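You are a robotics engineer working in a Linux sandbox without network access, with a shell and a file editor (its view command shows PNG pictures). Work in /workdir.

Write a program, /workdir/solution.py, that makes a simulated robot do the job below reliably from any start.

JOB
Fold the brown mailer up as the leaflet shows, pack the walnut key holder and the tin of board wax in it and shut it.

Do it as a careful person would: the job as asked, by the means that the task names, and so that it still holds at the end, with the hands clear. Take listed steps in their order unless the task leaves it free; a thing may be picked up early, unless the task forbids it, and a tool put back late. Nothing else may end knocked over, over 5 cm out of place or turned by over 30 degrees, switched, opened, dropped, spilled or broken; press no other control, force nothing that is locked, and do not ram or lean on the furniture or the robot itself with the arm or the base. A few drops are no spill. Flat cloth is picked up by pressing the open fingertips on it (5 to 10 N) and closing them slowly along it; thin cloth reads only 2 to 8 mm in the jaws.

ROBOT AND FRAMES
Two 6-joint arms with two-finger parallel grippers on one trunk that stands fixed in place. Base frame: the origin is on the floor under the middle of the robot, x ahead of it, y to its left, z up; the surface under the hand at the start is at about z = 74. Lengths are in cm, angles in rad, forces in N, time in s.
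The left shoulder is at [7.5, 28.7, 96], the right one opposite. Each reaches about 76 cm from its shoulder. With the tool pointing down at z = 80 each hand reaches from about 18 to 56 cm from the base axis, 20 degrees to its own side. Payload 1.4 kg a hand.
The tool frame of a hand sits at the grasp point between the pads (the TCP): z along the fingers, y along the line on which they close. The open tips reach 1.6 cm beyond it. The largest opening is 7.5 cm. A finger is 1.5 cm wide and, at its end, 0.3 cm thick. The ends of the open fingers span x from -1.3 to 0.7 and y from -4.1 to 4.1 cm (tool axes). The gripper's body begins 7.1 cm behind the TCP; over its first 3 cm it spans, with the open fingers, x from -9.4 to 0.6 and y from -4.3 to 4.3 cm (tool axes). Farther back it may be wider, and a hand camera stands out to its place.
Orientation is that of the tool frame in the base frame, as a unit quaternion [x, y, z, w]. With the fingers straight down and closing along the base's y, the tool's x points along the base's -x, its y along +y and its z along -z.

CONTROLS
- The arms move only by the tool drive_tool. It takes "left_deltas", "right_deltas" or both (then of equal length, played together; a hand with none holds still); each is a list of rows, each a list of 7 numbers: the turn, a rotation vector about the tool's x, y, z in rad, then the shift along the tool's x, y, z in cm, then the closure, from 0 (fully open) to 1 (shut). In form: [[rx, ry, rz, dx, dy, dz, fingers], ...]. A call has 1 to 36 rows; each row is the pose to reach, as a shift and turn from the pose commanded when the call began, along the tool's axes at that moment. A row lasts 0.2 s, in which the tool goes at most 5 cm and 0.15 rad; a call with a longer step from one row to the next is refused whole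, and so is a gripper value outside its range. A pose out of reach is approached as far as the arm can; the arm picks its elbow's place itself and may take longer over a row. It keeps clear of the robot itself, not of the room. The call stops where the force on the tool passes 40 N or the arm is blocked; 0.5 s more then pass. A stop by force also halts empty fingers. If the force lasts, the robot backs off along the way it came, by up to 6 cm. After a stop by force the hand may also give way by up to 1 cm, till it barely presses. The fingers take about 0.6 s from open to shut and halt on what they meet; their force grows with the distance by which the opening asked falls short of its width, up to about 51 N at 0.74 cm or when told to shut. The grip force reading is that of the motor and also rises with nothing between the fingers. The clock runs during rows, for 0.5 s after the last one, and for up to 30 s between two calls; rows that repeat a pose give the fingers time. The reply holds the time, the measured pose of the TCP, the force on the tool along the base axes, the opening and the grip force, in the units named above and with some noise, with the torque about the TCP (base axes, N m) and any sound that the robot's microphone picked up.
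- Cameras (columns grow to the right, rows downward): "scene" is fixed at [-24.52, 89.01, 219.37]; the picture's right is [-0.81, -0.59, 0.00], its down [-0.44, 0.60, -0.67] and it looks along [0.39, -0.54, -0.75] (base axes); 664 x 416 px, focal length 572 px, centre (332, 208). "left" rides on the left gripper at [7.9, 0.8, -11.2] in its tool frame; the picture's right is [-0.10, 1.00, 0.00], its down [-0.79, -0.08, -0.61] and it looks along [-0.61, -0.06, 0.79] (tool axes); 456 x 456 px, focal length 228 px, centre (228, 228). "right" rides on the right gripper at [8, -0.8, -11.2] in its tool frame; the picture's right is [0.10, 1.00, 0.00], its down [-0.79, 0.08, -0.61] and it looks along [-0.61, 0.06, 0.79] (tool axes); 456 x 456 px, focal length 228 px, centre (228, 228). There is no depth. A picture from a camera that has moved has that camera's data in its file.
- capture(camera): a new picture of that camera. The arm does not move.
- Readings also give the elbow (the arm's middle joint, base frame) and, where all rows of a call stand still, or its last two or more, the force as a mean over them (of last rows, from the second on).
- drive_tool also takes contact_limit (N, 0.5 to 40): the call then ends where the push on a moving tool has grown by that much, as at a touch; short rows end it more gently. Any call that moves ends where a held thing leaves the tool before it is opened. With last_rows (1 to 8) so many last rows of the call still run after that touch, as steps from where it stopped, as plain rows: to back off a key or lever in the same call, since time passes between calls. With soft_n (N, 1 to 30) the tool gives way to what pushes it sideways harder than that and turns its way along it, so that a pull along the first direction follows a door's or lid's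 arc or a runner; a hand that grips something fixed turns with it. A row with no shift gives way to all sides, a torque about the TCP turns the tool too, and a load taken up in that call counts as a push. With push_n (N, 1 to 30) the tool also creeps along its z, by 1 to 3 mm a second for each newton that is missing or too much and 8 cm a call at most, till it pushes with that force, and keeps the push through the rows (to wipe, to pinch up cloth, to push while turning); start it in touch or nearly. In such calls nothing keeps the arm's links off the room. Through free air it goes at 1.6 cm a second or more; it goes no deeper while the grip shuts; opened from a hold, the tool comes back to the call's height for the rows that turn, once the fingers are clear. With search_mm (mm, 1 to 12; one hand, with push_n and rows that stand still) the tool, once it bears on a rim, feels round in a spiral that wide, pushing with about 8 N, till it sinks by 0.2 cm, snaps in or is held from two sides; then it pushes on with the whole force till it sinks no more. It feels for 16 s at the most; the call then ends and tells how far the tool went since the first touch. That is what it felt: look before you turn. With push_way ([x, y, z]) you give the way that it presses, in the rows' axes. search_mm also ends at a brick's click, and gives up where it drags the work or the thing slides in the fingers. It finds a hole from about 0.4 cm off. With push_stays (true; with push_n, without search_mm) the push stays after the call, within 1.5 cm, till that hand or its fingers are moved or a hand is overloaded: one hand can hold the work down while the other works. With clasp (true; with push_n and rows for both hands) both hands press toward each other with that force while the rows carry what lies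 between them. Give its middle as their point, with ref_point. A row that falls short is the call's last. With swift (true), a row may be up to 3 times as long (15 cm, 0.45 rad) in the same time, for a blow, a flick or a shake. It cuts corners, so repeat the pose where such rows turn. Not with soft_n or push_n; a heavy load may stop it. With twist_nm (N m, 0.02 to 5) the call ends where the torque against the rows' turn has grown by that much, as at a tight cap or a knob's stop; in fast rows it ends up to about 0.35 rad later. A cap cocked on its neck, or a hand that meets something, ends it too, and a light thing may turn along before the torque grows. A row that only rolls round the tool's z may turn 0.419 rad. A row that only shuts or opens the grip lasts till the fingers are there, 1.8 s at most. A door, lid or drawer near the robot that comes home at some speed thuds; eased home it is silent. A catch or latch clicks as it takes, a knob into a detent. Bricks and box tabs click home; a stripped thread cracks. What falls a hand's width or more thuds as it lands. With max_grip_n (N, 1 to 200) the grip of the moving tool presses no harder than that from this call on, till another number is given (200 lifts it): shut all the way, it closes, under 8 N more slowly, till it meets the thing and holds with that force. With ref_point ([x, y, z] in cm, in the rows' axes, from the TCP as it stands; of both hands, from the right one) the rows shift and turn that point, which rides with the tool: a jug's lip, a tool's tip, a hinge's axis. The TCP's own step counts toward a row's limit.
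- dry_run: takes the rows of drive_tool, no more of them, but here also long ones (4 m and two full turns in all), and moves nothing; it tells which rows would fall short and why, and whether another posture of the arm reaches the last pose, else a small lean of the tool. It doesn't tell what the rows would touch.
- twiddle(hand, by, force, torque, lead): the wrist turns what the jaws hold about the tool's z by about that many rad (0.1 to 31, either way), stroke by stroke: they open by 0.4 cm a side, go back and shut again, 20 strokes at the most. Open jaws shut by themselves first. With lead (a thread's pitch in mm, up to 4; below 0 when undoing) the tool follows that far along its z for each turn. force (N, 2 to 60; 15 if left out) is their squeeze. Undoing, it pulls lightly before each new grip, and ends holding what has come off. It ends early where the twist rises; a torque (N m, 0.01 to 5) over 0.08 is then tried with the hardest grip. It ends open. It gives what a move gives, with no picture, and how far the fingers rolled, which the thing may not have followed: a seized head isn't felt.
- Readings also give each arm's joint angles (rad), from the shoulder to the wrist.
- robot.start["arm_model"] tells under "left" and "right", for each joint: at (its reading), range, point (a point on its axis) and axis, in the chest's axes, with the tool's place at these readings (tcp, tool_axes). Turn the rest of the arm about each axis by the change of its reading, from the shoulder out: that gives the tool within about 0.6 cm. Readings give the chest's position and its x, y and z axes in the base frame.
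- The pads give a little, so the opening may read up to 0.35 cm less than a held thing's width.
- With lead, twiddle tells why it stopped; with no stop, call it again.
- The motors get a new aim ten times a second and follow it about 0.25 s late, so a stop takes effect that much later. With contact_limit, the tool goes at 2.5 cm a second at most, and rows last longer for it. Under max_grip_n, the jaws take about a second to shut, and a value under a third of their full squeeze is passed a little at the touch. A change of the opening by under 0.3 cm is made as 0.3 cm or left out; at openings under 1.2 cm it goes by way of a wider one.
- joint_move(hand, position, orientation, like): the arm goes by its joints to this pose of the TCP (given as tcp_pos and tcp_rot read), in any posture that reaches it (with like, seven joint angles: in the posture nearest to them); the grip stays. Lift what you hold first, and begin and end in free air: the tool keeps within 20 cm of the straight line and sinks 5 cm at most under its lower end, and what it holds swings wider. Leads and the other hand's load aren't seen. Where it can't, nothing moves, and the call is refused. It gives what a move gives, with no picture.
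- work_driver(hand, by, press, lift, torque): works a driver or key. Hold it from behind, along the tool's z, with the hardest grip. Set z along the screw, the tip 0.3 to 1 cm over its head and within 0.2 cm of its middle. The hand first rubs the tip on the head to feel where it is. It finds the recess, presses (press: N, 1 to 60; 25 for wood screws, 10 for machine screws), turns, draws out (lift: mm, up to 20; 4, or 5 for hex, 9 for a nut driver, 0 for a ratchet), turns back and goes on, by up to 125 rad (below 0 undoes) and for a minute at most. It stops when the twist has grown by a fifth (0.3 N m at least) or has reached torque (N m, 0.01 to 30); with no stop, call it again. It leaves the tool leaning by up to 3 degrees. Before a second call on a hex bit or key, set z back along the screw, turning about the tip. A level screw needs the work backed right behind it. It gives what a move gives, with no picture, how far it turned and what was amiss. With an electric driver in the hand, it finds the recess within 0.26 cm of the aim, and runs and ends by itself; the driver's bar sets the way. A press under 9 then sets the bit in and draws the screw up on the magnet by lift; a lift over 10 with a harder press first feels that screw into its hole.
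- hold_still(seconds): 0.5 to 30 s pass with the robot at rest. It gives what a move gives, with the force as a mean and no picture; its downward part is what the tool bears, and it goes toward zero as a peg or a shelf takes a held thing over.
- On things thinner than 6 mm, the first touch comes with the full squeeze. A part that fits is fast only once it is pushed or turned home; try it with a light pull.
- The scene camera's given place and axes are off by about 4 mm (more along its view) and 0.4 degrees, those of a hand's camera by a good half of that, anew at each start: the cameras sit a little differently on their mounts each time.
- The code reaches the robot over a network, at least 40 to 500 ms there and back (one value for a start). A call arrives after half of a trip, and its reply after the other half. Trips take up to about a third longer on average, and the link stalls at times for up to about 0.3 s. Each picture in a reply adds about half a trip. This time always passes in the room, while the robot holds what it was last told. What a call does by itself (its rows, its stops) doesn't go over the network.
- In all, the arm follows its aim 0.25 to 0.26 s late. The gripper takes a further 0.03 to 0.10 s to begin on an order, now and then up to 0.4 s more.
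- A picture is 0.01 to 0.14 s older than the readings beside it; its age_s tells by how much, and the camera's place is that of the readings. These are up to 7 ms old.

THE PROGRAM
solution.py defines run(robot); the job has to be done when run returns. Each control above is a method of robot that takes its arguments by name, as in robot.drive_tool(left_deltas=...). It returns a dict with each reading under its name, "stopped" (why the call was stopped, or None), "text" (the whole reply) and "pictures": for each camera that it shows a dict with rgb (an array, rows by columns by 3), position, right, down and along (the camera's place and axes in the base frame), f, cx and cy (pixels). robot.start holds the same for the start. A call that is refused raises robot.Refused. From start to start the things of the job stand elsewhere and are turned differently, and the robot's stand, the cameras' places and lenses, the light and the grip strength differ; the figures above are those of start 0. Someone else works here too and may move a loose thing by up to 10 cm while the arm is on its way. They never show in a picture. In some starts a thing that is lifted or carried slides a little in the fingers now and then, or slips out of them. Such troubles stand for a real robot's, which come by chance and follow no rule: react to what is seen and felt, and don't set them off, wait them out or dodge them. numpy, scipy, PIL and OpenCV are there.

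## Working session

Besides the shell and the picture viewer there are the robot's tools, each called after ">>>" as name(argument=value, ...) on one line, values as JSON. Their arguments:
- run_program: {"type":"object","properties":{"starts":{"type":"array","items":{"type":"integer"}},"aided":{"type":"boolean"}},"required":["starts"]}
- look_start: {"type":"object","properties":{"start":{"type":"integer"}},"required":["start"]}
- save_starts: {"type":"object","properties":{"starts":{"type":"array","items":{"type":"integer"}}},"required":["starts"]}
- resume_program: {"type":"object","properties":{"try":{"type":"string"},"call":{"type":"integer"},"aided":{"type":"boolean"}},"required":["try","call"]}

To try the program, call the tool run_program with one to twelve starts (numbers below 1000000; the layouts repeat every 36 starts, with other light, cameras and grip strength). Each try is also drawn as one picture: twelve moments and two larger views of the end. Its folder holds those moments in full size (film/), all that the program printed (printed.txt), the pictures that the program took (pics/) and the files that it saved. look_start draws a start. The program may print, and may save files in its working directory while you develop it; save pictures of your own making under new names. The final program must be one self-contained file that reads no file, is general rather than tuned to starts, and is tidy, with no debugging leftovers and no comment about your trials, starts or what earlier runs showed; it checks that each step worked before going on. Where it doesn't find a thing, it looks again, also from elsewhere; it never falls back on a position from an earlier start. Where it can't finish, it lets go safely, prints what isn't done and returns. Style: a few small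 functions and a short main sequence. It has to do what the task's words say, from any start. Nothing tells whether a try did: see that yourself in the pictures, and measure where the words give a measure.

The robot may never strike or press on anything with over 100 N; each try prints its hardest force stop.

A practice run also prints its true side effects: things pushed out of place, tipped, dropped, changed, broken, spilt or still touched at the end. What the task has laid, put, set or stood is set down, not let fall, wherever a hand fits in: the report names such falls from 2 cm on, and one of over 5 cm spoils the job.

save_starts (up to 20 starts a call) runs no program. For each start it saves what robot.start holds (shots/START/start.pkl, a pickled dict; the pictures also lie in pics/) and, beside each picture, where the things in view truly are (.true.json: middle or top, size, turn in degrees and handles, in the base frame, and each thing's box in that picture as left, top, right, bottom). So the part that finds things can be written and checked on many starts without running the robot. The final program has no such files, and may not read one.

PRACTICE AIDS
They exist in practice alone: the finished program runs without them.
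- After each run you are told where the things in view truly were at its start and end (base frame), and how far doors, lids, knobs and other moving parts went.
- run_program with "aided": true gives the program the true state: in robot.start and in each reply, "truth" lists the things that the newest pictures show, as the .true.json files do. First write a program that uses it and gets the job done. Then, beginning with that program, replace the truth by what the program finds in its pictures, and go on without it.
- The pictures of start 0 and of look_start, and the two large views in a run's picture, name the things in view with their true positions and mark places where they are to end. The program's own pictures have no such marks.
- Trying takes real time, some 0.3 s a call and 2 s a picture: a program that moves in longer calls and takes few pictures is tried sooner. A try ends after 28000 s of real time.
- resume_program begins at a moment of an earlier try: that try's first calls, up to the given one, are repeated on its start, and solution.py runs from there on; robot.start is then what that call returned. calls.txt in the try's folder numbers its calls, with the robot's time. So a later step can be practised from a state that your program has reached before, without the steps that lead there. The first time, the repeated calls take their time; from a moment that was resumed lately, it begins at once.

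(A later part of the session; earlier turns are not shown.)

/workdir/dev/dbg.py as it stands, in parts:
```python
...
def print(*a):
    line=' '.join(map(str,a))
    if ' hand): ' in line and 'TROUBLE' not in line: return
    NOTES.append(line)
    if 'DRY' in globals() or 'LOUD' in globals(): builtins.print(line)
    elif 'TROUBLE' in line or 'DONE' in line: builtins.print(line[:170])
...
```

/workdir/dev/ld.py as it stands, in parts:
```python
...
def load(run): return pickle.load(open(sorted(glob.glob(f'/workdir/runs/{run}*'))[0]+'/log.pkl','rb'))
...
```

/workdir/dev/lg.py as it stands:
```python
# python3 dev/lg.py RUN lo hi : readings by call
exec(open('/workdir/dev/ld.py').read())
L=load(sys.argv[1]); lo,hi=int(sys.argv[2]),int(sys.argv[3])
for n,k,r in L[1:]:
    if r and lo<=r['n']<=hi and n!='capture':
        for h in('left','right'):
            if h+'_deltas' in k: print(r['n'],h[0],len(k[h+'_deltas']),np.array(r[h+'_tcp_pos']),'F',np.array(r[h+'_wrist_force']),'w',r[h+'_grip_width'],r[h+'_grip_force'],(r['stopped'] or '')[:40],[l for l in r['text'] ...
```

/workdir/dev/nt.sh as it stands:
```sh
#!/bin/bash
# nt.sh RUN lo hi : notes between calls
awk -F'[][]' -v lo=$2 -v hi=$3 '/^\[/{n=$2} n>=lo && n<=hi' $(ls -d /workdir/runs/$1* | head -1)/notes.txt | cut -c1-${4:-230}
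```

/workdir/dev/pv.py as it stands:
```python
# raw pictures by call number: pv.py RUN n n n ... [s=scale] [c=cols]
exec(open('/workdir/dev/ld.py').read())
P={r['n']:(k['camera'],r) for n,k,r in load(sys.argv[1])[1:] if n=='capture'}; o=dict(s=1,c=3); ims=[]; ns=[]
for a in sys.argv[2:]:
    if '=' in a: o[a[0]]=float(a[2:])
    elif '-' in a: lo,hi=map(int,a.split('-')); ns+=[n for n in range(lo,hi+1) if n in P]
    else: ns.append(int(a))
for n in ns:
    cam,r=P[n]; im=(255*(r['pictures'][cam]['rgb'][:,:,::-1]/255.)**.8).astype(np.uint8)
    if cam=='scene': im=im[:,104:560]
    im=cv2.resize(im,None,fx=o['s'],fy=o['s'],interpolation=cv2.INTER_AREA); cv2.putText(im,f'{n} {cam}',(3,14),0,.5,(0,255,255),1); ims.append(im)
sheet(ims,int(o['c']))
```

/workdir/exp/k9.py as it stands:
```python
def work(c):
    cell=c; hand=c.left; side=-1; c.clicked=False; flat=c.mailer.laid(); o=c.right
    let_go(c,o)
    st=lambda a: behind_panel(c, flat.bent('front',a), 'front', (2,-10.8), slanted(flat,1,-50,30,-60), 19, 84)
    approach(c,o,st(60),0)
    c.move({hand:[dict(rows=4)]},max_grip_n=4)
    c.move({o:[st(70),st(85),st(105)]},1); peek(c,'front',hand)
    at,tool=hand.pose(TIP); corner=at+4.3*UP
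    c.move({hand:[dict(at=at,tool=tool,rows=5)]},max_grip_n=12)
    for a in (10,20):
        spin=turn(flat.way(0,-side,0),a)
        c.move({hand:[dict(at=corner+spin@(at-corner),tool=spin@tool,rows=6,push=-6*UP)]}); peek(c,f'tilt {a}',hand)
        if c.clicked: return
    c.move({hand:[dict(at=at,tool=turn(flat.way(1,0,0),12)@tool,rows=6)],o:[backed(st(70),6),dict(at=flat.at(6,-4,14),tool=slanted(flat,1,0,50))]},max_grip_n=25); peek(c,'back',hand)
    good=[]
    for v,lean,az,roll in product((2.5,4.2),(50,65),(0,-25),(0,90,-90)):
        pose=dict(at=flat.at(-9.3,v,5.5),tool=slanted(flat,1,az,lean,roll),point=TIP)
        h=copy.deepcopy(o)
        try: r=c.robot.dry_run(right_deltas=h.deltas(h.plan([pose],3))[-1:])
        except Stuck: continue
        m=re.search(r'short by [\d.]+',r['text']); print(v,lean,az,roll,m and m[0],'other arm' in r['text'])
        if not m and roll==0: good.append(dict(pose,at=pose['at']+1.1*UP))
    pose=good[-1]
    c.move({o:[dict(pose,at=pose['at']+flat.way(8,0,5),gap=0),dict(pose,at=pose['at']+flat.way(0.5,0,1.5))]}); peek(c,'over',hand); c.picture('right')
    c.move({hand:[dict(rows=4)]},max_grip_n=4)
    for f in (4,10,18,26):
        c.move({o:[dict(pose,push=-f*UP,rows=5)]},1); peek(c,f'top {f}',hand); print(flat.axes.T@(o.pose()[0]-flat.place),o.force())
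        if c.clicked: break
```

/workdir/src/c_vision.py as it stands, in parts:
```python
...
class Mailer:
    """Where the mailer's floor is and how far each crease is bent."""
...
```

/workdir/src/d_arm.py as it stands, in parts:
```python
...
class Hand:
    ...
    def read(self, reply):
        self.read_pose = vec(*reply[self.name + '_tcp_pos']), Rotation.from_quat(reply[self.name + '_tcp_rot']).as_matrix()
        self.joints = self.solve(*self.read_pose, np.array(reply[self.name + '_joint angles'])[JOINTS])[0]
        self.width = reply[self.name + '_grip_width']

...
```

>>> run_program(starts=[14,18,19,20,22,23,24,25], aided=true)

```text
start 14: the program ran to its end; ended at 991 s after 521 calls; force stops 0; side effects: none; picture: runs/113_start14/film.png
truly, at the start (base frame, cm): brown mailer middle [35.8, 4.6, 74.1], turned -177.0 degrees; walnut key holder middle [30.5, 25.9, 74.9], turned 51.0 degrees; brown mailer inside top [35.8, 4.2, 74.3], turned -177.0 degrees; tin of board wax middle [52.5, -23.7, 74.9], turned -59.0 degrees; brown mailer front wall middle [35.3, 13.6, 74.1], turned to 0.0 degrees (shut 90.0, open 0.0); brown mailer right front ear middle [23.2, 12.8, 74.1], turned to -0.0 degrees (shut 90.0, open 0.0); brown mailer left front ear middle [47.4, 14.2, 74.1], turned to -0.0 degrees (shut 90.0, open 0.0); brown mailer tuck flap middle [37.3, -21.9, 74.1], turned to -0.0 degrees (shut 90.0, open 0.0); brown mailer right outer wall middle [22.8, 3.8, 74.1], turned to -0.0 degrees (shut 90.0, open 0.0); brown mailer right wall top middle [19.4, 3.6, 74.1], turned to -0.0 degrees (shut 90.0, open 0.0); brown mailer left outer wall middle [48.8, 5.3, 74.1], turned to -0.0 degrees (shut 90.0, open 0.0);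 brown mailer left wall top middle [52.3, 5.5, 74.1], turned to 0.0 degrees (shut 90.0, open 0.0); brown mailer back wall middle [36.3, -4.5, 74.1], turned to -0.0 degrees (shut 90.0, open 0.0); brown mailer right lid wing middle [25.8, -14.0, 74.1], turned to 0.0 degrees (shut 90.0, open 0.0); brown mailer left inner wall middle [55.7, 5.7, 74.1], turned to 0.0 degrees (shut 90.0, open 0.0); brown mailer right back ear middle [24.2, -5.0, 74.1], turned to 0.0 degrees (shut 90.0, open 0.0)
truly, at the end (base frame, cm): brown mailer right wall top middle [37.8, 0.0, 80.4], turned to 93.6 degrees (shut 90.0, open 0.0); brown mailer left wall top middle [42.3, 18.5, 80.4], turned to 92.5 degrees (shut 90.0, open 0.0); brown mailer right outer wall middle [37.7, -0.3, 77.3], turned to 89.6 degrees (shut 90.0, open 0.0); brown mailer right lid wing middle [38.1, 1.3, 77.9], turned to 101.6 degrees (shut 90.0, open 0.0); brown mailer right inner wall middle [37.9, 0.4, 77.3], turned to 85.8 degrees (shut 90.0, open 0.0); brown mailer left outer wall middle [42.4, 18.8, 77.3], turned to 89.6 degrees (shut 90.0, open 0.0); brown mailer left lid wing middle [42.1, 17.3, 77.9], turned to 101.6 degrees (shut 90.0, open 0.0); brown mailer left inner wall middle [42.2, 18.1, 77.3], turned to 86.9 degrees (shut 90.0, open 0.0); brown mailer lid middle [40.1, 9.3, 80.2], turned to 91.2 degrees (shut 90.0, open 0.0); brown mailer front wall middle [34.3, 10.7, 77.3], turned to 89.2 degrees (shut 90.0, open 0.0); brown mailer back wall middle [45.7, 7.9, 77.3], turned to 91.1 degrees (shut 90.0, open 0.0)
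truly, parts that move: brown mailer front wall turns from 90 (shut) to 0 (open) degrees: 0 at the start, 0 to 161 on the way, 89.2 at the end; brown mailer right front ear turns from 90 (shut) to 0 (open) degrees: -0 at the start, -77.7 to 155.4 on the way, 89.5 at the end; brown mailer left front ear turns from 90 (shut) to 0 (open) degrees: -0 at the start, -77.2 to 160.1 on the way, 89.5 at the end; brown mailer tuck flap turns from 90 (shut) to 0 (open) degrees: -0 at the start, -0.4 to 115.2 on the way, 88.4 at the end; brown mailer right outer wall turns from 90 (shut) to 0 (open) degrees: -0 at the start, -0 to 89.9 on the way, 89.6 at the end; brown mailer right wall top turns from 90 (shut) to 0 (open) degrees: -0 at the start, -0 to 98.2 on the way, 93.6 at the end; brown mailer left outer wall turns from 90 (shut) to 0 (open) degrees: -0 at the start, -0 to 90.4 on the way, 89.6 at the end; brown mailer left wall top turns from 90 (shut) to 0 (open) degrees: 0 at the start, 0 to 98.1 on the way, 92.5 at the end
DONE

start 18: the program ran to its end; ended at 869 s after 487 calls; force stops 0; side effects: none; picture: runs/113_start18/film.png
truly, at the start (base frame, cm): brown mailer middle [43.0, 17.6, 74.1], turned -138.0 degrees; walnut key holder middle [43.2, 40.7, 74.9], turned 60.0 degrees; brown mailer inside top [43.3, 17.3, 74.3], turned -138.0 degrees; tin of board wax middle [42.7, -20.5, 74.9], turned -75.0 degrees; brown mailer right inner wall middle [28.3, 4.2, 74.1], turned to 0.0 degrees (shut 90.0, open 0.0); brown mailer front wall middle [37.0, 24.3, 74.1], turned to 0.0 degrees (shut 90.0, open 0.0); brown mailer right wall top middle [30.9, 6.5, 74.1], turned to -0.0 degrees (shut 90.0, open 0.0); brown mailer right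 outer wall middle [33.4, 8.8, 74.1], turned to -0.0 degrees (shut 90.0, open 0.0); brown mailer right front ear middle [28.1, 16.0, 74.1], turned to -0.0 degrees (shut 90.0, open 0.0); brown mailer right back ear middle [40.1, 2.8, 74.1], turned to 0.0 degrees (shut 90.0, open 0.0); brown mailer left front ear middle [46.0, 32.3, 74.1], turned to -0.0 degrees (shut 90.0, open 0.0); brown mailer left outer wall middle [52.6, 26.3, 74.1], turned to -0.0 degrees (shut 90.0, open 0.0); brown mailer right lid wing middle [47.0, -3.2, 74.1], turned to 0.0 degrees (shut 90.0, open 0.0); brown mailer left wall top middle [55.2, 28.7, 74.1], turned to 0.0 degrees (shut 90.0, open 0.0); brown mailer back wall middle [49.1, 10.9, 74.1], turned to -0.0 degrees (shut 90.0, open 0.0); brown mailer left inner wall middle [57.8, 31.0, 74.1], turned to 0.0 degrees (shut 90.0, open 0.0)
truly, at the end (base frame, cm): brown mailer right wall top middle [36.7, -0.3, 80.4], turned to 92.6 degrees (shut 90.0, open 0.0); brown mailer left wall top middle [40.9, 18.3, 80.4], turned to 91.8 degrees (shut 90.0, open 0.0); brown mailer right outer wall middle [36.7, -0.6, 77.3], turned to 89.6 degrees (shut 90.0, open 0.0); brown mailer right lid wing middle [37.0, 0.7, 77.9], turned to 95.4 degrees (shut 90.0, open 0.0); brown mailer right inner wall middle [36.8, 0.1, 77.3], turned to 86.7 degrees (shut 90.0, open 0.0); brown mailer left outer wall middle [40.9, 18.6, 77.3], turned to 89.6 degrees (shut 90.0, open 0.0); brown mailer left lid wing middle [40.7, 17.0, 77.9], turned to 101.6 degrees (shut 90.0, open 0.0); brown mailer left inner wall middle [40.8, 17.9, 77.3], turned to 87.6 degrees (shut 90.0, open 0.0); brown mailer lid middle [38.8, 9.0, 80.2], turned to 91.2 degrees (shut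 90.0, open 0.0); brown mailer front wall middle [33.0, 10.3, 77.3], turned to 89.3 degrees (shut 90.0, open 0.0); brown mailer back wall middle [44.5, 7.7, 77.3], turned to 91.1 degrees (shut 90.0, open 0.0)
truly, parts that move: brown mailer right inner wall turns from 90 (shut) to 0 (open) degrees: 0 at the start, -0.1 to 108.7 on the way, 86.7 at the end; brown mailer front wall turns from 90 (shut) to 0 (open) degrees: 0 at the start, 0 to 160.5 on the way, 89.3 at the end; brown mailer right wall top turns from 90 (shut) to 0 (open) degrees: -0 at the start, -0 to 98.2 on the way, 92.6 at the end; brown mailer right outer wall turns from 90 (shut) to 0 (open) degrees: -0 at the start, -0 to 90.4 on the way, 89.6 at the end; brown mailer right front ear turns from 90 (shut) to 0 (open) degrees: -0 at the start, -75.5 to 157.8 on the way, 89.5 at the end; brown mailer right back ear turns from 90 (shut) to 0 (open) degrees: 0 at the start, -10.7 to 166.6 on the way, 89.5 at the end; brown mailer left front ear turns from 90 (shut) to 0 (open) degrees: -0 at the start, -75.5 to 157.9 on the way, 89.5 at the end; brown mailer left outer wall turns from 90 (shut) to 0 (open) degrees: -0 at the start, -0 to 90.3 on the way, 89.6 at the end
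DONE

start 19: the program ran to its end; ended at 971 s after 505 calls; force stops 0; side effects: none; picture: runs/113_start19/film.png
truly, at the start (base frame, cm): brown mailer middle [47.0, 11.9, 74.1], turned -161.0 degrees; walnut key holder middle [34.2, 48.8, 74.9], turned -27.0 degrees; brown mailer inside top [47.2, 11.5, 74.3], turned -161.0 degrees; tin of board wax middle [37.1, -19.5, 74.9], turned -120.0 degrees; brown mailer right inner wall middle [28.2, 5.3, 74.1], turned to 0.0 degrees (shut 90.0, open 0.0); brown mailer right front ear middle [32.7, 16.3, 74.1], turned to -0.0 degrees (shut 90.0, open 0.0); brown mailer right wall top middle [31.5, 6.5, 74.1], turned to 0.0 degrees (shut 90.0, open 0.0); brown mailer right back ear middle [38.5, -0.5, 74.1], turned to 0.0 degrees (shut 90.0, open 0.0); brown mailer right outer wall middle [34.8, 7.6, 74.1], turned to -0.0 degrees (shut 90.0, open 0.0); brown mailer front wall middle [44.1, 20.4, 74.1], turned to 0.0 degrees (shut 90.0, open 0.0); brown mailer right lid wing middle [42.5, -8.8, 74.1], turned to 0.0 degrees (shut 90.0, open 0.0); brown mailer back wall middle [50.0, 3.3, 74.1], turned to -0.0 degrees (shut 90.0, open 0.0); brown mailer left front ear middle [55.6, 24.3, 74.1], turned to -0.0 degrees (shut 90.0, open 0.0); brown mailer lid middle [52.9, -5.1, 74.1], turned to -0.0 degrees (shut 90.0, open 0.0); brown mailer left outer wall middle [59.3, 16.1, 74.1], turned to -0.0 degrees (shut 90.0, open 0.0); brown mailer tuck flap middle [55.7, -13.1, 74.1], turned to -0.0 degrees (shut 90.0, open 0.0)
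truly, at the end (base frame, cm): brown mailer right wall top middle [39.8, -2.1, 80.4], turned to 92.8 degrees (shut 90.0, open 0.0); brown mailer left wall top middle [43.9, 16.5, 80.4], turned to 92.3 degrees (shut 90.0, open 0.0); brown mailer right outer wall middle [39.7, -2.4, 77.3], turned to 89.6 degrees (shut 90.0, open 0.0); brown mailer right lid wing middle [40.1, -1.1, 77.9], turned to 95.8 degrees (shut 90.0, open 0.0); brown mailer right inner wall middle [39.9, -1.7, 77.3], turned to 86.5 degrees (shut 90.0, open 0.0); brown mailer left lid wing middle [43.7, 15.5, 77.9], turned to 94.9 degrees (shut 90.0, open 0.0); brown mailer left outer wall middle [43.9, 16.8, 77.3], turned to 89.6 degrees (shut 90.0, open 0.0); brown mailer left inner wall middle [43.8, 16.1, 77.3], turned to 87.1 degrees (shut 90.0, open 0.0); brown mailer lid middle [41.9, 7.2, 80.2], turned to 91.3 degrees (shut 90.0, open 0.0); brown mailer front wall middle [36.0, 8.5, 77.3], turned to 89.3 degrees (shut 90.0, open 0.0); brown mailer back wall middle [47.5, 5.9, 77.3], turned to 91.0 degrees (shut 90.0, open 0.0)
truly, parts that move: brown mailer right inner wall turns from 90 (shut) to 0 (open) degrees: 0 at the start, -0.1 to 106.7 on the way, 86.5 at the end; brown mailer right front ear turns from 90 (shut) to 0 (open) degrees: -0 at the start, -74.4 to 164.2 on the way, 89.5 at the end; brown mailer right wall top turns from 90 (shut) to 0 (open) degrees: 0 at the start, 0 to 98.4 on the way, 92.8 at the end; brown mailer right back ear turns from 90 (shut) to 0 (open) degrees: 0 at the start, -27.8 to 172 on the way, 89.5 at the end; brown mailer right outer wall turns from 90 (shut) to 0 (open) degrees: -0 at the start, -0 to 90.4 on the way, 89.6 at the end; brown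 mailer front wall turns from 90 (shut) to 0 (open) degrees: 0 at the start, 0 to 160.2 on the way, 89.3 at the end; brown mailer right lid wing turns from 90 (shut) to 0 (open) degrees: 0 at the start, -1.4 to 172 on the way, 95.8 at the end; brown mailer back wall turns from 90 (shut) to 0 (open) degrees: -0 at the start, -0.3 to 148.1 on the way, 91 at the end
DONE

start 20: the program ran to its end; ended at 954 s after 497 calls; force stops 0; side effects: none; picture: runs/113_start20/film.png
truly, at the start (base frame, cm): brown mailer middle [39.0, 6.9, 74.1], turned -25.0 degrees; walnut key holder middle [55.2, 44.9, 74.9], turned 35.0 degrees; brown mailer inside top [39.2, 7.2, 74.3], turned -25.0 degrees; tin of board wax middle [41.6, -16.8, 74.9], turned -170.0 degrees; brown mailer left front ear middle [24.3, 3.8, 74.1], turned to -0.0 degrees (shut 90.0, open 0.0); brown mailer front wall middle [35.3, -1.3, 74.1], turned to 0.0 degrees (shut 90.0, open 0.0); brown mailer left outer wall middle [27.2, 12.3, 74.1], turned to -0.0 degrees (shut 90.0, open 0.0); brown mailer left wall top middle [24.0, 13.7, 74.1], turned to -0.0 degrees (shut 90.0, open 0.0); brown mailer right front ear middle [46.3, -6.3, 74.1], turned to -0.0 degrees (shut 90.0, open 0.0); brown mailer left inner wall middle [20.9, 15.2, 74.1], turned to -0.0 degrees (shut 90.0, open 0.0); brown mailer left back ear middle [31.7, 20.0, 74.1], turned to 0.0 degrees (shut 90.0, open 0.0); brown mailer right outer wall middle [50.8, 1.5, 74.1], turned to -0.0 degrees (shut 90.0, open 0.0); brown mailer back wall middle [42.8, 15.1, 74.1], turned to -0.0 degrees (shut 90.0, open 0.0); brown mailer right wall top middle [54.0, 0.0, 74.1], turned to 0.0 degrees (shut 90.0, open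 0.0); brown mailer left lid wing middle [36.5, 27.8, 74.1], turned to 0.0 degrees (shut 90.0, open 0.0); brown mailer right back ear middle [53.7, 9.9, 74.1], turned to 0.0 degrees (shut 90.0, open 0.0)
truly, at the end (base frame, cm): brown mailer right wall top middle [37.7, -0.9, 80.4], turned to 93.1 degrees (shut 90.0, open 0.0); brown mailer left wall top middle [42.5, 17.5, 80.4], turned to 92.0 degrees (shut 90.0, open 0.0); brown mailer right outer wall middle [37.6, -1.3, 77.3], turned to 89.6 degrees (shut 90.0, open 0.0); brown mailer right lid wing middle [38.1, 0.0, 77.9], turned to 95.3 degrees (shut 90.0, open 0.0); brown mailer right inner wall middle [37.8, -0.6, 77.3], turned to 86.3 degrees (shut 90.0, open 0.0); brown mailer left lid wing middle [42.3, 16.5, 77.9], turned to 94.9 degrees (shut 90.0, open 0.0); brown mailer left outer wall middle [42.6, 17.8, 77.3], turned to 89.6 degrees (shut 90.0, open 0.0); brown mailer left inner wall middle [42.4, 17.1, 77.3], turned to 87.3 degrees (shut 90.0, open 0.0); brown mailer lid middle [40.2, 8.3, 80.2], turned to 91.4 degrees (shut 90.0, open 0.0); brown mailer front wall middle [34.4, 9.8, 77.3], turned to 89.5 degrees (shut 90.0, open 0.0); brown mailer back wall middle [45.8, 6.8, 77.3], turned to 90.9 degrees (shut 90.0, open 0.0)
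truly, parts that move: brown mailer left front ear turns from 90 (shut) to 0 (open) degrees: -0 at the start, -75.1 to 164.3 on the way, 89.5 at the end; brown mailer front wall turns from 90 (shut) to 0 (open) degrees: 0 at the start, 0 to 160.4 on the way, 89.5 at the end; brown mailer left outer wall turns from 90 (shut) to 0 (open) degrees: -0 at the start, -0 to 90.4 on the way, 89.6 at the end; brown mailer left wall top turns from 90 (shut) to 0 (open) degrees: -0 at the start, -0 to 98 on the way, 92 at the end; brown mailer right front ear turns from 90 (shut) to 0 (open) degrees: -0 at the start, -75.1 to 156.6 on the way, 89.5 at the end; brown mailer left inner wall turns from 90 (shut) to 0 (open) degrees: -0 at the start, -0 to 108.2 on the way, 87.3 at the end; brown mailer left back ear turns from 90 (shut) to 0 (open) degrees: 0 at the start, -25.2 to 167.8 on the way, 89.5 at the end; brown mailer right outer wall turns from 90 (shut) to 0 (open) degrees: -0 at the start, -0 to 90.2 on the way, 89.6 at the end
DONE

start 22: the program ran to its end; ended at 1064 s after 470 calls; force stops 0; side effects: none; picture: runs/113_start22/film.png
truly, at the start (base frame, cm): brown mailer middle [39.6, 0.8, 74.1], turned -126.0 degrees; walnut key holder middle [26.7, 23.1, 74.9], turned 60.0 degrees; brown mailer inside top [40.0, 0.5, 74.3], turned -126.0 degrees; tin of board wax middle [43.2, -27.9, 74.9], turned 169.0 degrees; brown mailer front wall middle [32.4, 6.1, 74.1], turned to 0.0 degrees (shut 90.0, open 0.0); brown mailer left front ear middle [39.7, 15.8, 74.1], turned to -0.0 degrees (shut 90.0, open 0.0); brown mailer left outer wall middle [47.4, 11.2, 74.1], turned to -0.0 degrees (shut 90.0, open 0.0); brown mailer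 left wall top middle [49.4, 14.0, 74.1], turned to 0.0 degrees (shut 90.0, open 0.0); brown mailer right front ear middle [25.3, -3.7, 74.1], turned to -0.0 degrees (shut 90.0, open 0.0); brown mailer left inner wall middle [51.5, 16.8, 74.1], turned to 0.0 degrees (shut 90.0, open 0.0); brown mailer right outer wall middle [31.9, -9.7, 74.1], turned to -0.0 degrees (shut 90.0, open 0.0); brown mailer back wall middle [46.9, -4.6, 74.1], turned to -0.0 degrees (shut 90.0, open 0.0); brown mailer left back ear middle [54.0, 5.2, 74.1], turned to 0.0 degrees (shut 90.0, open 0.0); brown mailer right wall top middle [29.8, -12.5, 74.1], turned to 0.0 degrees (shut 90.0, open 0.0); brown mailer right inner wall middle [27.8, -15.2, 74.1], turned to 0.0 degrees (shut 90.0, open 0.0); brown mailer right back ear middle [39.6, -14.3, 74.1], turned to 0.0 degrees (shut 90.0, open 0.0)
truly, at the end (base frame, cm): brown mailer right wall top middle [37.1, -0.7, 80.4], turned to 93.3 degrees (shut 90.0, open 0.0); brown mailer left wall top middle [42.5, 17.5, 80.4], turned to 92.2 degrees (shut 90.0, open 0.0); brown mailer right outer wall middle [37.0, -1.1, 77.3], turned to 89.6 degrees (shut 90.0, open 0.0); brown mailer right lid wing middle [37.5, 0.5, 77.9], turned to 101.6 degrees (shut 90.0, open 0.0); brown mailer right inner wall middle [37.2, -0.4, 77.3], turned to 86.1 degrees (shut 90.0, open 0.0); brown mailer left lid wing middle [42.3, 16.5, 77.9], turned to 96.6 degrees (shut 90.0, open 0.0); brown mailer left outer wall middle [42.6, 17.8, 77.3], turned to 89.6 degrees (shut 90.0, open 0.0); brown mailer left inner wall middle [42.4, 17.2, 77.3], turned to 87.2 degrees (shut 90.0, open 0.0); brown mailer lid middle [39.8, 8.4, 80.2], turned to 91.1 degrees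 (shut 90.0, open 0.0); brown mailer front wall middle [34.1, 10.1, 77.3], turned to 89.2 degrees (shut 90.0, open 0.0); brown mailer back wall middle [45.4, 6.7, 77.3], turned to 91.2 degrees (shut 90.0, open 0.0)
truly, parts that move: brown mailer front wall turns from 90 (shut) to 0 (open) degrees: 0 at the start, 0 to 160 on the way, 89.2 at the end; brown mailer left front ear turns from 90 (shut) to 0 (open) degrees: -0 at the start, -73.9 to 156.2 on the way, 89.5 at the end; brown mailer left outer wall turns from 90 (shut) to 0 (open) degrees: -0 at the start, -0 to 90.4 on the way, 89.6 at the end; brown mailer left wall top turns from 90 (shut) to 0 (open) degrees: 0 at the start, 0 to 97.3 on the way, 92.2 at the end; brown mailer right front ear turns from 90 (shut) to 0 (open) degrees: -0 at the start, -73.9 to 158 on the way, 89.5 at the end; brown mailer left inner wall turns from 90 (shut) to 0 (open) degrees: 0 at the start, 0 to 106.6 on the way, 87.2 at the end; brown mailer right outer wall turns from 90 (shut) to 0 (open) degrees: -0 at the start, -0 to 89.9 on the way, 89.6 at the end; brown mailer back wall turns from 90 (shut) to 0 (open) degrees: -0 at the start, -0.2 to 148.2 on the way, 91.2 at the end
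DONE

start 23: the program ran to its end; ended at 907 s after 486 calls; force stops 0; side effects: none; picture: runs/113_start23/film.png
truly, at the start (base frame, cm): brown mailer middle [31.5, -2.2, 74.1], turned -109.0 degrees; walnut key holder middle [32.7, 28.0, 74.9], turned -130.0 degrees; brown mailer inside top [31.9, -2.3, 74.3], turned -109.0 degrees; tin of board wax middle [46.1, -27.6, 74.9], turned 36.0 degrees; brown mailer left front ear middle [27.0, 12.2, 74.1], turned to -0.0 degrees (shut 90.0, open 0.0); brown mailer left outer wall middle [35.7, 10.1, 74.1], turned to -0.0 degrees (shut 90.0, open 0.0); brown mailer left wall top middle [36.9, 13.4, 74.1], turned to 0.0 degrees (shut 90.0, open 0.0); brown mailer left inner wall middle [38.0, 16.7, 74.1], turned to 0.0 degrees (shut 90.0, open 0.0); brown mailer front wall middle [23.0, 0.8, 74.1], turned to 0.0 degrees (shut 90.0, open 0.0); brown mailer left back ear middle [43.9, 6.4, 74.1], turned to 0.0 degrees (shut 90.0, open 0.0); brown mailer back wall middle [40.1, -5.1, 74.1], turned to -0.0 degrees (shut 90.0, open 0.0); brown mailer left lid wing middle [52.1, 2.4, 74.1], turned to 0.0 degrees (shut 90.0, open 0.0); brown mailer right front ear middle [19.2, -10.7, 74.1], turned to -0.0 degrees (shut 90.0, open 0.0); brown mailer right outer wall middle [27.3, -14.5, 74.1], turned to -0.0 degrees (shut 90.0, open 0.0); brown mailer lid middle [48.5, -8.0, 74.1], turned to -0.0 degrees (shut 90.0, open 0.0); mailer leaflet middle [66.1, -49.6, 87.3], turned -88.0 degrees
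truly, at the end (base frame, cm): brown mailer right wall top middle [36.8, -0.5, 80.4], turned to 93.0 degrees (shut 90.0, open 0.0); brown mailer left wall top middle [40.8, 18.1, 80.4], turned to 92.5 degrees (shut 90.0, open 0.0); brown mailer right outer wall middle [36.8, -0.8, 77.3], turned to 89.6 degrees (shut 90.0, open 0.0); brown mailer right lid wing middle [37.1, 0.5, 77.9], turned to 95.1 degrees (shut 90.0, open 0.0); brown mailer right inner wall middle [36.9, -0.1, 77.3], turned to 86.3 degrees (shut 90.0, open 0.0); brown mailer left lid wing middle [40.6, 17.1, 77.9], turned to 95.3 degrees (shut 90.0, open 0.0); brown mailer left outer wall middle [40.8, 18.5, 77.3], turned to 89.6 degrees (shut 90.0, open 0.0); brown mailer left inner wall middle [40.7, 17.8, 77.3], turned to 86.8 degrees (shut 90.0, open 0.0); brown mailer lid middle [38.8, 8.8, 80.2], turned to 91.2 degrees (shut 90.0, open 0.0); brown mailer front wall middle [33.0, 10.0, 77.3], turned to 89.2 degrees (shut 90.0, open 0.0); brown mailer back wall middle [44.5, 7.6, 77.3], turned to 91.1 degrees (shut 90.0, open 0.0)
truly, parts that move: brown mailer left front ear turns from 90 (shut) to 0 (open) degrees: -0 at the start, -74.2 to 157.8 on the way, 89.5 at the end; brown mailer left outer wall turns from 90 (shut) to 0 (open) degrees: -0 at the start, -0 to 90.4 on the way, 89.6 at the end; brown mailer left wall top turns from 90 (shut) to 0 (open) degrees: 0 at the start, 0 to 97.6 on the way, 92.5 at the end; brown mailer left inner wall turns from 90 (shut) to 0 (open) degrees: 0 at the start, 0 to 109.9 on the way, 86.8 at the end; brown mailer front wall turns from 90 (shut) to 0 (open) degrees: 0 at the start, 0 to 160.2 on the way, 89.2 at the end; brown mailer left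 back ear turns from 90 (shut) to 0 (open) degrees: 0 at the start, -23.6 to 159.7 on the way, 89.5 at the end; brown mailer back wall turns from 90 (shut) to 0 (open) degrees: -0 at the start, -0.3 to 147.6 on the way, 91.1 at the end; brown mailer left lid wing turns from 90 (shut) to 0 (open) degrees: 0 at the start, -9.8 to 172 on the way, 95.3 at the end
DONE

start 24: the program ran to its end; ended at 1173 s after 499 calls; force stops 0; side effects: none; picture: runs/113_start24/film.png
truly, at the start (base frame, cm): brown mailer middle [44.2, 2.5, 74.1], turned -168.0 degrees; walnut key holder middle [42.1, 30.3, 74.9], turned -112.0 degrees; brown mailer inside top [44.3, 2.1, 74.3], turned -168.0 degrees; tin of board wax middle [40.4, -43.5, 74.9], turned -102.0 degrees; brown mailer tuck flap middle [49.7, -23.4, 74.1], turned to -0.0 degrees (shut 90.0, open 0.0); brown mailer right lid wing middle [37.2, -17.4, 74.1], turned to 0.0 degrees (shut 90.0, open 0.0); brown mailer right front ear middle [30.5, 8.7, 74.1], turned to -0.0 degrees (shut 90.0, open 0.0); brown mailer front wall middle [42.4, 11.3, 74.1], turned to 0.0 degrees (shut 90.0, open 0.0); brown mailer lid middle [47.9, -15.1, 74.1], turned to -0.0 degrees (shut 90.0, open 0.0)
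truly, at the end (base frame, cm): brown mailer right wall top middle [38.0, -0.1, 80.4], turned to 93.7 degrees (shut 90.0, open 0.0); brown mailer left wall top middle [43.5, 18.2, 80.4], turned to 91.3 degrees (shut 90.0, open 0.0); brown mailer right outer wall middle [37.9, -0.4, 77.3], turned to 89.6 degrees (shut 90.0, open 0.0); brown mailer right lid wing middle [38.4, 1.1, 77.9], turned to 101.7 degrees (shut 90.0, open 0.0); brown mailer right inner wall middle [38.1, 0.3, 77.3], turned to 85.7 degrees (shut 90.0, open 0.0); brown mailer left lid wing middle [43.2, 17.1, 77.9], turned to 95.7 degrees (shut 90.0, open 0.0); brown mailer left outer wall middle [43.5, 18.5, 77.3], turned to 89.6 degrees (shut 90.0, open 0.0); brown mailer left inner wall middle [43.3, 17.8, 77.3], turned to 88.0 degrees (shut 90.0, open 0.0); brown mailer lid middle [40.8, 9.0, 80.2], turned to 91.2 degrees (shut 90.0, open 0.0); brown mailer front wall middle [35.0, 10.7, 77.3], turned to 89.3 degrees (shut 90.0, open 0.0); brown mailer back wall middle [46.3, 7.4, 77.3], turned to 91.1 degrees (shut 90.0, open 0.0)
truly, parts that move: brown mailer tuck flap turns from 90 (shut) to 0 (open) degrees: -0 at the start, -0.7 to 115.2 on the way, 88.4 at the end; brown mailer right lid wing turns from 90 (shut) to 0 (open) degrees: 0 at the start, 0 to 172 on the way, 101.7 at the end; brown mailer right front ear turns from 90 (shut) to 0 (open) degrees: -0 at the start, -69.2 to 154.5 on the way, 89.5 at the end; brown mailer front wall turns from 90 (shut) to 0 (open) degrees: 0 at the start, 0 to 158.5 on the way, 89.3 at the end; brown mailer lid turns from 90 (shut) to 0 (open) degrees: -0 at the start, -7.4 to 91.2 on the way, 91.2 at the end; brown mailer right back ear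 turns from 90 (shut) to 0 (open) degrees: 0 at the start, -12 to 155.4 on the way, 89.5 at the end; brown mailer right inner wall turns from 90 (shut) to 0 (open) degrees: -0 at the start, -0 to 110.1 on the way, 85.7 at the end; brown mailer right outer wall turns from 90 (shut) to 0 (open) degrees: -0 at the start, -0 to 90 on the way, 89.6 at the end
[55] TROUBLE the mailer is not to be seen where it should be ['fold_front:1110', 'slide_blank:1023', '_loglook:1817', 'look:823', 'best_match:809']
DONE

start 25: the program ran to its end; ended at 921 s after 480 calls; force stops 0; side effects: none; picture: runs/113_start25/film.png
truly, at the start (base frame, cm): brown mailer middle [48.5, 8.3, 74.1], turned 13.0 degrees; walnut key holder middle [44.9, 52.6, 74.9], turned -152.0 degrees; tin of board wax middle [53.9, -15.1, 74.9], turned 139.0 degrees; brown mailer left lid wing middle [33.7, 23.3, 74.1], turned to 0.0 degrees (shut 90.0, open 0.0); brown mailer left back ear middle [34.7, 14.2, 74.1], turned to 0.0 degrees (shut 90.0, open 0.0); brown mailer lid middle [44.4, 25.7, 74.1], turned to -0.0 degrees (shut 90.0, open 0.0); brown mailer tuck flap middle [42.5, 34.0, 74.1], turned to -0.0 degrees (shut 90.0, open 0.0); brown mailer back wall middle [46.5, 17.1, 74.1], turned to -0.0 degrees (shut 90.0, open 0.0); brown mailer left outer wall middle [35.9, 5.3, 74.1], turned to -0.0 degrees (shut 90.0, open 0.0); brown mailer left wall top middle [32.5, 4.5, 74.1], turned to 0.0 degrees (shut 90.0, open 0.0); brown mailer left inner wall middle [29.1, 3.7, 74.1], turned to 0.0 degrees (shut 90.0, open 0.0); brown mailer right lid wing middle [55.2, 28.3, 74.1], turned to 0.0 degrees (shut 90.0, open 0.0); brown mailer right back ear middle [58.3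, 19.7, 74.1], turned to 0.0 degrees (shut 90.0, open 0.0); brown mailer left front ear middle [38.8, -3.2, 74.1], turned to -0.0 degrees (shut 90.0, open 0.0); brown mailer front wall middle [50.6, -0.5, 74.1], turned to 0.0 degrees (shut 90.0, open 0.0); mailer leaflet middle [74.2, -32.9, 87.3], turned -76.0 degrees
truly, at the end (base frame, cm): brown mailer right wall top middle [37.8, -0.6, 80.4], turned to 93.2 degrees (shut 90.0, open 0.0); brown mailer left wall top middle [42.1, 17.9, 80.4], turned to 92.4 degrees (shut 90.0, open 0.0); brown mailer right outer wall middle [37.7, -1.0, 77.3], turned to 89.6 degrees (shut 90.0, open 0.0); brown mailer right lid wing middle [38.1, 0.3, 77.9], turned to 95.0 degrees (shut 90.0, open 0.0); brown mailer right inner wall middle [37.9, -0.3, 77.3], turned to 86.2 degrees (shut 90.0, open 0.0); brown mailer left outer wall middle [42.2, 18.2, 77.3], turned to 89.6 degrees (shut 90.0, open 0.0); brown mailer left lid wing middle [41.9, 16.6, 77.9], turned to 101.5 degrees (shut 90.0, open 0.0); brown mailer left inner wall middle [42.0, 17.5, 77.3], turned to 86.9 degrees (shut 90.0, open 0.0); brown mailer lid middle [40.0, 8.6, 80.2], turned to 91.1 degrees (shut 90.0, open 0.0); brown mailer front wall middle [34.2, 10.0, 77.3], turned to 89.2 degrees (shut 90.0, open 0.0); brown mailer back wall middle [45.7, 7.3, 77.3], turned to 91.2 degrees (shut 90.0, open 0.0)
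truly, parts that move: brown mailer left lid wing turns from 90 (shut) to 0 (open) degrees: 0 at the start, -8 to 172 on the way, 101.5 at the end; brown mailer left back ear turns from 90 (shut) to 0 (open) degrees: 0 at the start, -24.7 to 172 on the way, 89.5 at the end; brown mailer lid turns from 90 (shut) to 0 (open) degrees: -0 at the start, -7 to 91.1 on the way, 91.1 at the end; brown mailer tuck flap turns from 90 (shut) to 0 (open) degrees: -0 at the start, -0.5 to 115.2 on the way, 88.5 at the end; brown mailer back wall turns from 90 (shut) to 0 (open) degrees: -0 at the start, -0.3 to 148.1 on the way, 91.2 at the end; brown mailer left outer wall turns from 90 (shut) to 0 (open) degrees: -0 at the start, -0.1 to 90.2 on the way, 89.6 at the end; brown mailer left wall top turns from 90 (shut) to 0 (open) degrees: 0 at the start, 0 to 98.1 on the way, 92.4 at the end; brown mailer left inner wall turns from 90 (shut) to 0 (open) degrees: 0 at the start, 0 to 107.8 on the way, 86.9 at the end
DONE
```

```bash
cd /workdir && cat > dev/inb.py <<'E'
# inb.py RUN... : where the items last truly were, in the mailer's frame
exec(open('/workdir/dev/ld.py').read())
for run_ in sys.argv[1:]:
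    out={}
    for n,k,r in load(run_)[1:]:
        if n=='capture':
            T={t['name']:t for t in r.get('truth',[])}
            if 'brown mailer' in T:
                b=T['brown mailer']; m=Mailer(*b['centre'][:2],b['yaw'])
                for name in('walnut key holder','tin of board wax'):
                    if name in T: t=T[name]; out[name[:3]]=f"{r['n']} {((np.array(t['centre'])-m.place)@m.axes).round(1)} yaw {(t['yaw']-b['yaw']+90)%180-90:.0f} tilt {t['tilt']}"
    print(run_,out)
E
python3 dev/inb.py $(ls runs | grep '^11[3]_\|^109_' | grep -v 109_start14); dev/nt.sh 113_start24 0 100 150; python3 dev/pv.py 113_start24 51-61 s=.7 c=4
```

```text
109_start11 {'wal': '509 [-0.4  3.6  1. ] yaw 0 tilt 0', 'tin': '509 [-1.6 -1.3  1. ] yaw 36 tilt 0'}
109_start12 {'wal': '496 [0.2 3.2 1. ] yaw 0 tilt 0', 'tin': '496 [ 0.1 -2.   1. ] yaw 21 tilt 0'}
109_start15 {'wal': '469 [-0.2  3.1  1. ] yaw -3 tilt 0', 'tin': '503 [-0.2 -1.8  1. ] yaw -70 tilt 0'}
109_start16 {'wal': '525 [-0.3  3.3  1. ] yaw -2 tilt 0', 'tin': '525 [-0.2 -1.8  1. ] yaw -48 tilt 0'}
109_start17 {'wal': '566 [0.1 3.3 1. ] yaw -1 tilt 0', 'tin': '566 [-0.6 -1.6  1. ] yaw 6 tilt 0'}
109_start43 {'wal': '517 [-0.2  2.9  1. ] yaw 0 tilt 0', 'tin': '532 [ 0.5 -1.7  1. ] yaw 62 tilt 0'}
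109_start9 {'wal': '614 [0.2 2.8 1. ] yaw 0 tilt 0', 'tin': '614 [-0.5 -2.2  1. ] yaw 61 tilt 0'}
113_start14 {'wal': '521 [0.2 3.6 1. ] yaw 0 tilt 0', 'tin': '521 [-0.3 -1.2  1. ] yaw 30 tilt 0'}
113_start18 {'wal': '487 [-0.2  3.6  1. ] yaw 1 tilt 0', 'tin': '487 [-0.2 -1.3  1. ] yaw 56 tilt 0'}
113_start19 {'wal': '505 [-0.4  3.6  1. ] yaw 0 tilt 0', 'tin': '505 [-0.7 -1.1  1. ] yaw 6 tilt 0'}
113_start20 {'wal': '497 [-0.4  2.9  1. ] yaw 1 tilt 0', 'tin': '497 [-0.3 -1.9  1. ] yaw -38 tilt 0'}
113_start22 {'wal': '470 [-0.5  3.6  1. ] yaw 0 tilt 0', 'tin': '470 [-1.4 -1.2  1. ] yaw 76 tilt 0'}
113_start23 {'wal': '486 [-0.4  3.2  1. ] yaw 1 tilt 0', 'tin': '486 [-0.4 -1.6  1. ] yaw -53 tilt 0'}
113_start24 {'wal': '499 [-0.2  3.4  1. ] yaw 2 tilt 0', 'tin': '499 [ 0.5 -1.7  1. ] yaw -8 tilt 0'}
113_start25 {'wal': '480 [-0.7  3.6  1. ] yaw 0 tilt 0', 'tin': '480 [-1.3 -1.2  1. ] yaw 84 tilt 0'}
[4] found: [43.5  2.4  0.2] -168 t0 true [44.2  2.5  0.1] -168 t0 q[820   9] 
[16] == survey: [43.1  2.   0.2] -168 t0 true [44.2  2.5  0.1] -168 t0 q[396   8] 
edge 23.2 bench [40.  8.]
   at key holder [41.1 30.5] 65 [([42.1, 30.3, 74.9], -112.0)]
   at tin [ 38.9 -44.5] 0 [([40.4, -43.5, 74.9], -102.0)]
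   seen key holder [41.3 29.8] 67 [([42.1, 30.3, 74.9], -112.0)]
[30] == park_l: [43.3  2.   0.1] -169 t0 true [44.2  2.5  0.1] -168 t0 q[591   5] 
[36] slid: [45.1 11.9  0.1] -136 t0 true [46.  12.5  0.2] -136 t0 q[399  10] 
[42] slid: [42.4 11.8  0.1] -97 t0 true [43.3 12.3  0.2] -97 t0 q[421  48] 
[48] slid: [43.4  7.6  0.1] -47 t0 true [44.4  8.1  0.2] -46 t0 q[421  40] 
[55] TROUBLE the mailer is not to be seen where it should be ['fold_front:1110', 'slide_blank:1023', '_loglook:1817', 'look:823', 'best_match:809']
   SOUND 58 heard: thud
[63] == fold_front_l: [40.8  3.   0.1] -41 t0 true [42.   3.4  0.2] -41 t0 q[518  12] 
[69] slid: [43.1  7.9  0.1] -57 t0 true [44.2  8.3  0.2] -56 t0 q[398  26] 
[83] pinch: [42.9  7.6  0.1] -57 t0 true [44.1  8.2  0.2] -56 t0 q[423   3] 
[92] under: [42.8  7.9  0.1] -57 t1 true [44.1  8.2  0.1] -56 t0 q[264  57]  | tip [-3.  -9.9  1.3] F [ 3.  4. -7.] w 3.99
[96] raised: [43.6  8.4  0. ] -62 t1 true [45.   8.6  0.1] -62 t0 q[598  65] front=55/55 | tip [-3.2 -6.7  4.3] F [ 2.  7. -3.] w 4.03
```

View /workdir/view/a.png

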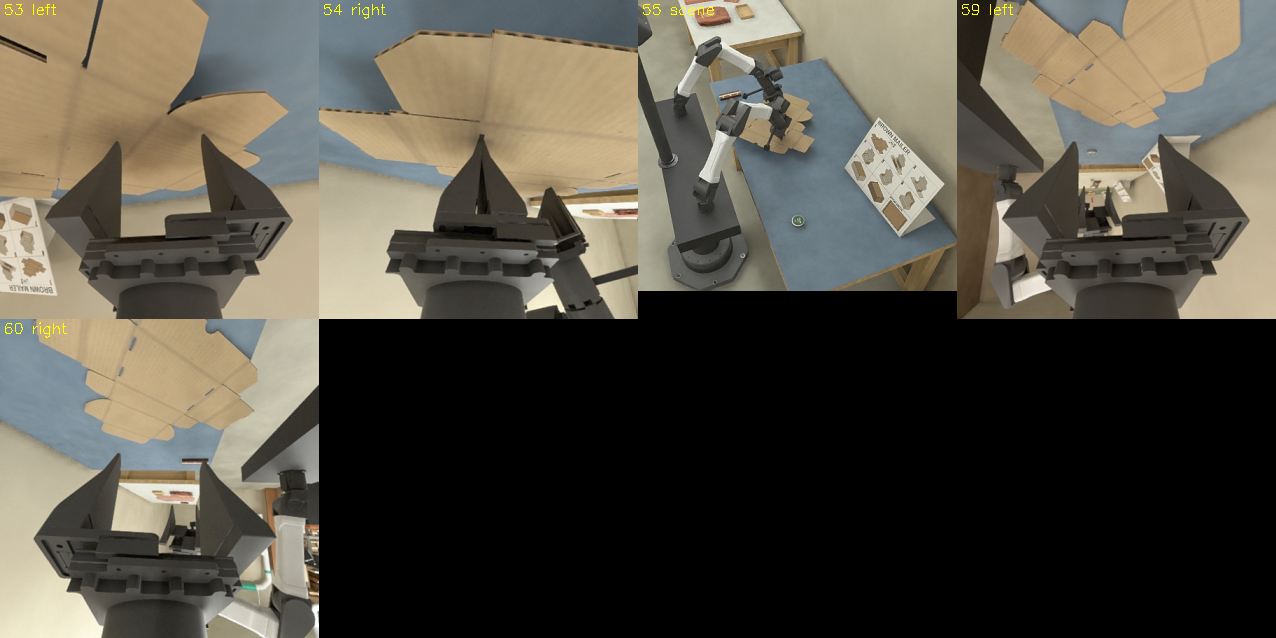

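```bash
cd /workdir && python3 dev/lg.py 113_start24 43 58 | cut -c1-170; python3 - <<'E'
import sys; sys.argv=['']
exec(open('/workdir/dev/ld.py').read())
for n,k,r in load('113_start24')[1:]:
    if r and r['n'] in(51,52): print(r['n'],np.array(k['right_deltas'])[:,6],r['text'][:500].replace('\n',' / '))
    if r and r['n'] in(47,53,55): print(r['n'],[ (t['centre'],t['yaw'],t['tilt']) for t in r['truth'] if t['name']=='brown mailer'])
E
```

```text
43 l 8 [52.7  20.97 77.29] F [1.  0.  1.5] w 0.0 39.9  []
43 r 8 [42.25  3.85 79.19] F [-0.7 -0.3  1.5] w 0.0 36.4  []
44 l 7 [52.44 21.02 75.55] F [-3.4 -0.6  8.6] w 0.0 40.1  []
44 r 7 [41.94  3.75 77.18] F [-2.  -2.9  9.5] w 0.0 36.6  []
45 l 28 [42.68 20.45 75.6 ] F [3.8 1.7 6.1] w 0.0 40.0  []
45 r 28 [54.32  2.81 77.82] F [-4.  -1.3  3.7] w 0.0 36.3  []
46 l 7 [42.87 20.47 82.49] F [-0.2  0.  -1. ] w 7.5 0.0  []
46 r 7 [54.26  2.72 84.62] F [-2.8 -1.7 -1.4] w 7.5 0.1  []
49 l 6 [46.22 22.04 77.19] F [-0.9  0.1  2.3] w 0.0 39.9  []
49 r 6 [48.52  2.07 79.23] F [0.5 0.5 1.4] w 0.0 40.4  []
50 l 7 [46.16 22.   75.59] F [ 0.4 -1.2 10.1] w 0.0 39.8  []
50 r 7 [48.22  1.97 77.38] F [-1.3 -1.5  7.4] w 0.0 39.5  []
51 l 26 [51.04 22.13 75.65] F [-3.8  0.9  1.5] w 0.0 40.0  []
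51 r 26 [47.68  1.33 77.11] F [ 5.5 -0.2  4.3] w 0.0 39.5  []
52 l 7 [50.92 22.16 82.55] F [-0.1  0.6 -1.1] w 7.5 0.2  []
52 r 7 [48.1   0.85 83.92] F [ 3.5  1.8 -1.9] w 0.0 0.0  []
56 l 11 [48.02 22.73 88.6 ] F [ 1.6 -0.9 -0.2] w 7.5 0.1  []
57 r 11 [44.94 -1.77 89.15] F [ 0.7  0.1 -0.2] w 0.0 0.0  []
58 l 14 [38.45 27.26 98.89] F [2.1 0.4 0.4] w 7.5 0.1  ['heard: thud']
58 r 14 [ 39.46  -9.77 100.46] F [2.4 1.  0.4] w 7.5 0.0  ['heard: thud']
47 [([44.4, 8.1, 74.2], -46.0, 0)]
51 [1. 1. 1. 1. 1. 1. 1. 1. 1. 1. 1. 1. 1. 1. 1. 1. 1. 1. 1. 1. 1. 1. 1. 1. 1. 1.] t: 128.8 / left_tcp_pos: [51.04, 22.13, 75.65] / left_tcp_rot: [0.088, 0.971, -0.016, 0.22] / left_wrist_force: [-3.8, 0.9, 1.5] / left_mean force: [-3.43, 0.36, 2.37] / left_ft_torque: [0.04, 0.01, 0.01] / left_grip_width: 0.0 / left_grip_force: 40.0 / left_joint angles: [0.175, 0.749, 0.0, 1.756, 0.192, 1.576, -0.009] / left_elbow: [25.71, 26.51, 115.39] / right_tcp_pos: [47.68, 1.33, 77.11] / right_tcp_rot: [-0.308, 0.892, 0.099, 0.316] / right_wrist_force: [5.5, -0.2, 4.3] / right_mean force: [5.99, -0.53, 5.14] / righ
52 [1. 1. 0. 0. 0. 0. 0.] t: 131.2 / left_tcp_pos: [50.92, 22.16, 82.55] / left_tcp_rot: [0.095, 0.976, -0.022, 0.193] / left_wrist_force: [-0.1, 0.6, -1.1] / left_mean force: [-0.31, -0.19, -1.54] / left_ft_torque: [-0.01, -0.02, 0.01] / left_grip_width: 7.5 / left_grip_force: 0.2 / left_joint angles: [0.169, 0.637, 0.0, 1.614, 0.499, 1.555, -0.021] / left_elbow: [23.49, 27.0, 117.2] / right_tcp_pos: [48.1, 0.85, 83.92] / right_tcp_rot: [-0.32, 0.889, 0.104, 0.31] / right_wrist_force: [3.5, 1.8, -1.9] / right_mean force: [1.66, 1.5, -1.94] / right
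53 [([45.1, 8.7, 80.5], -50.0, 2)]
55 [([45.0, 8.6, 80.5], -50.0, 2)]
```

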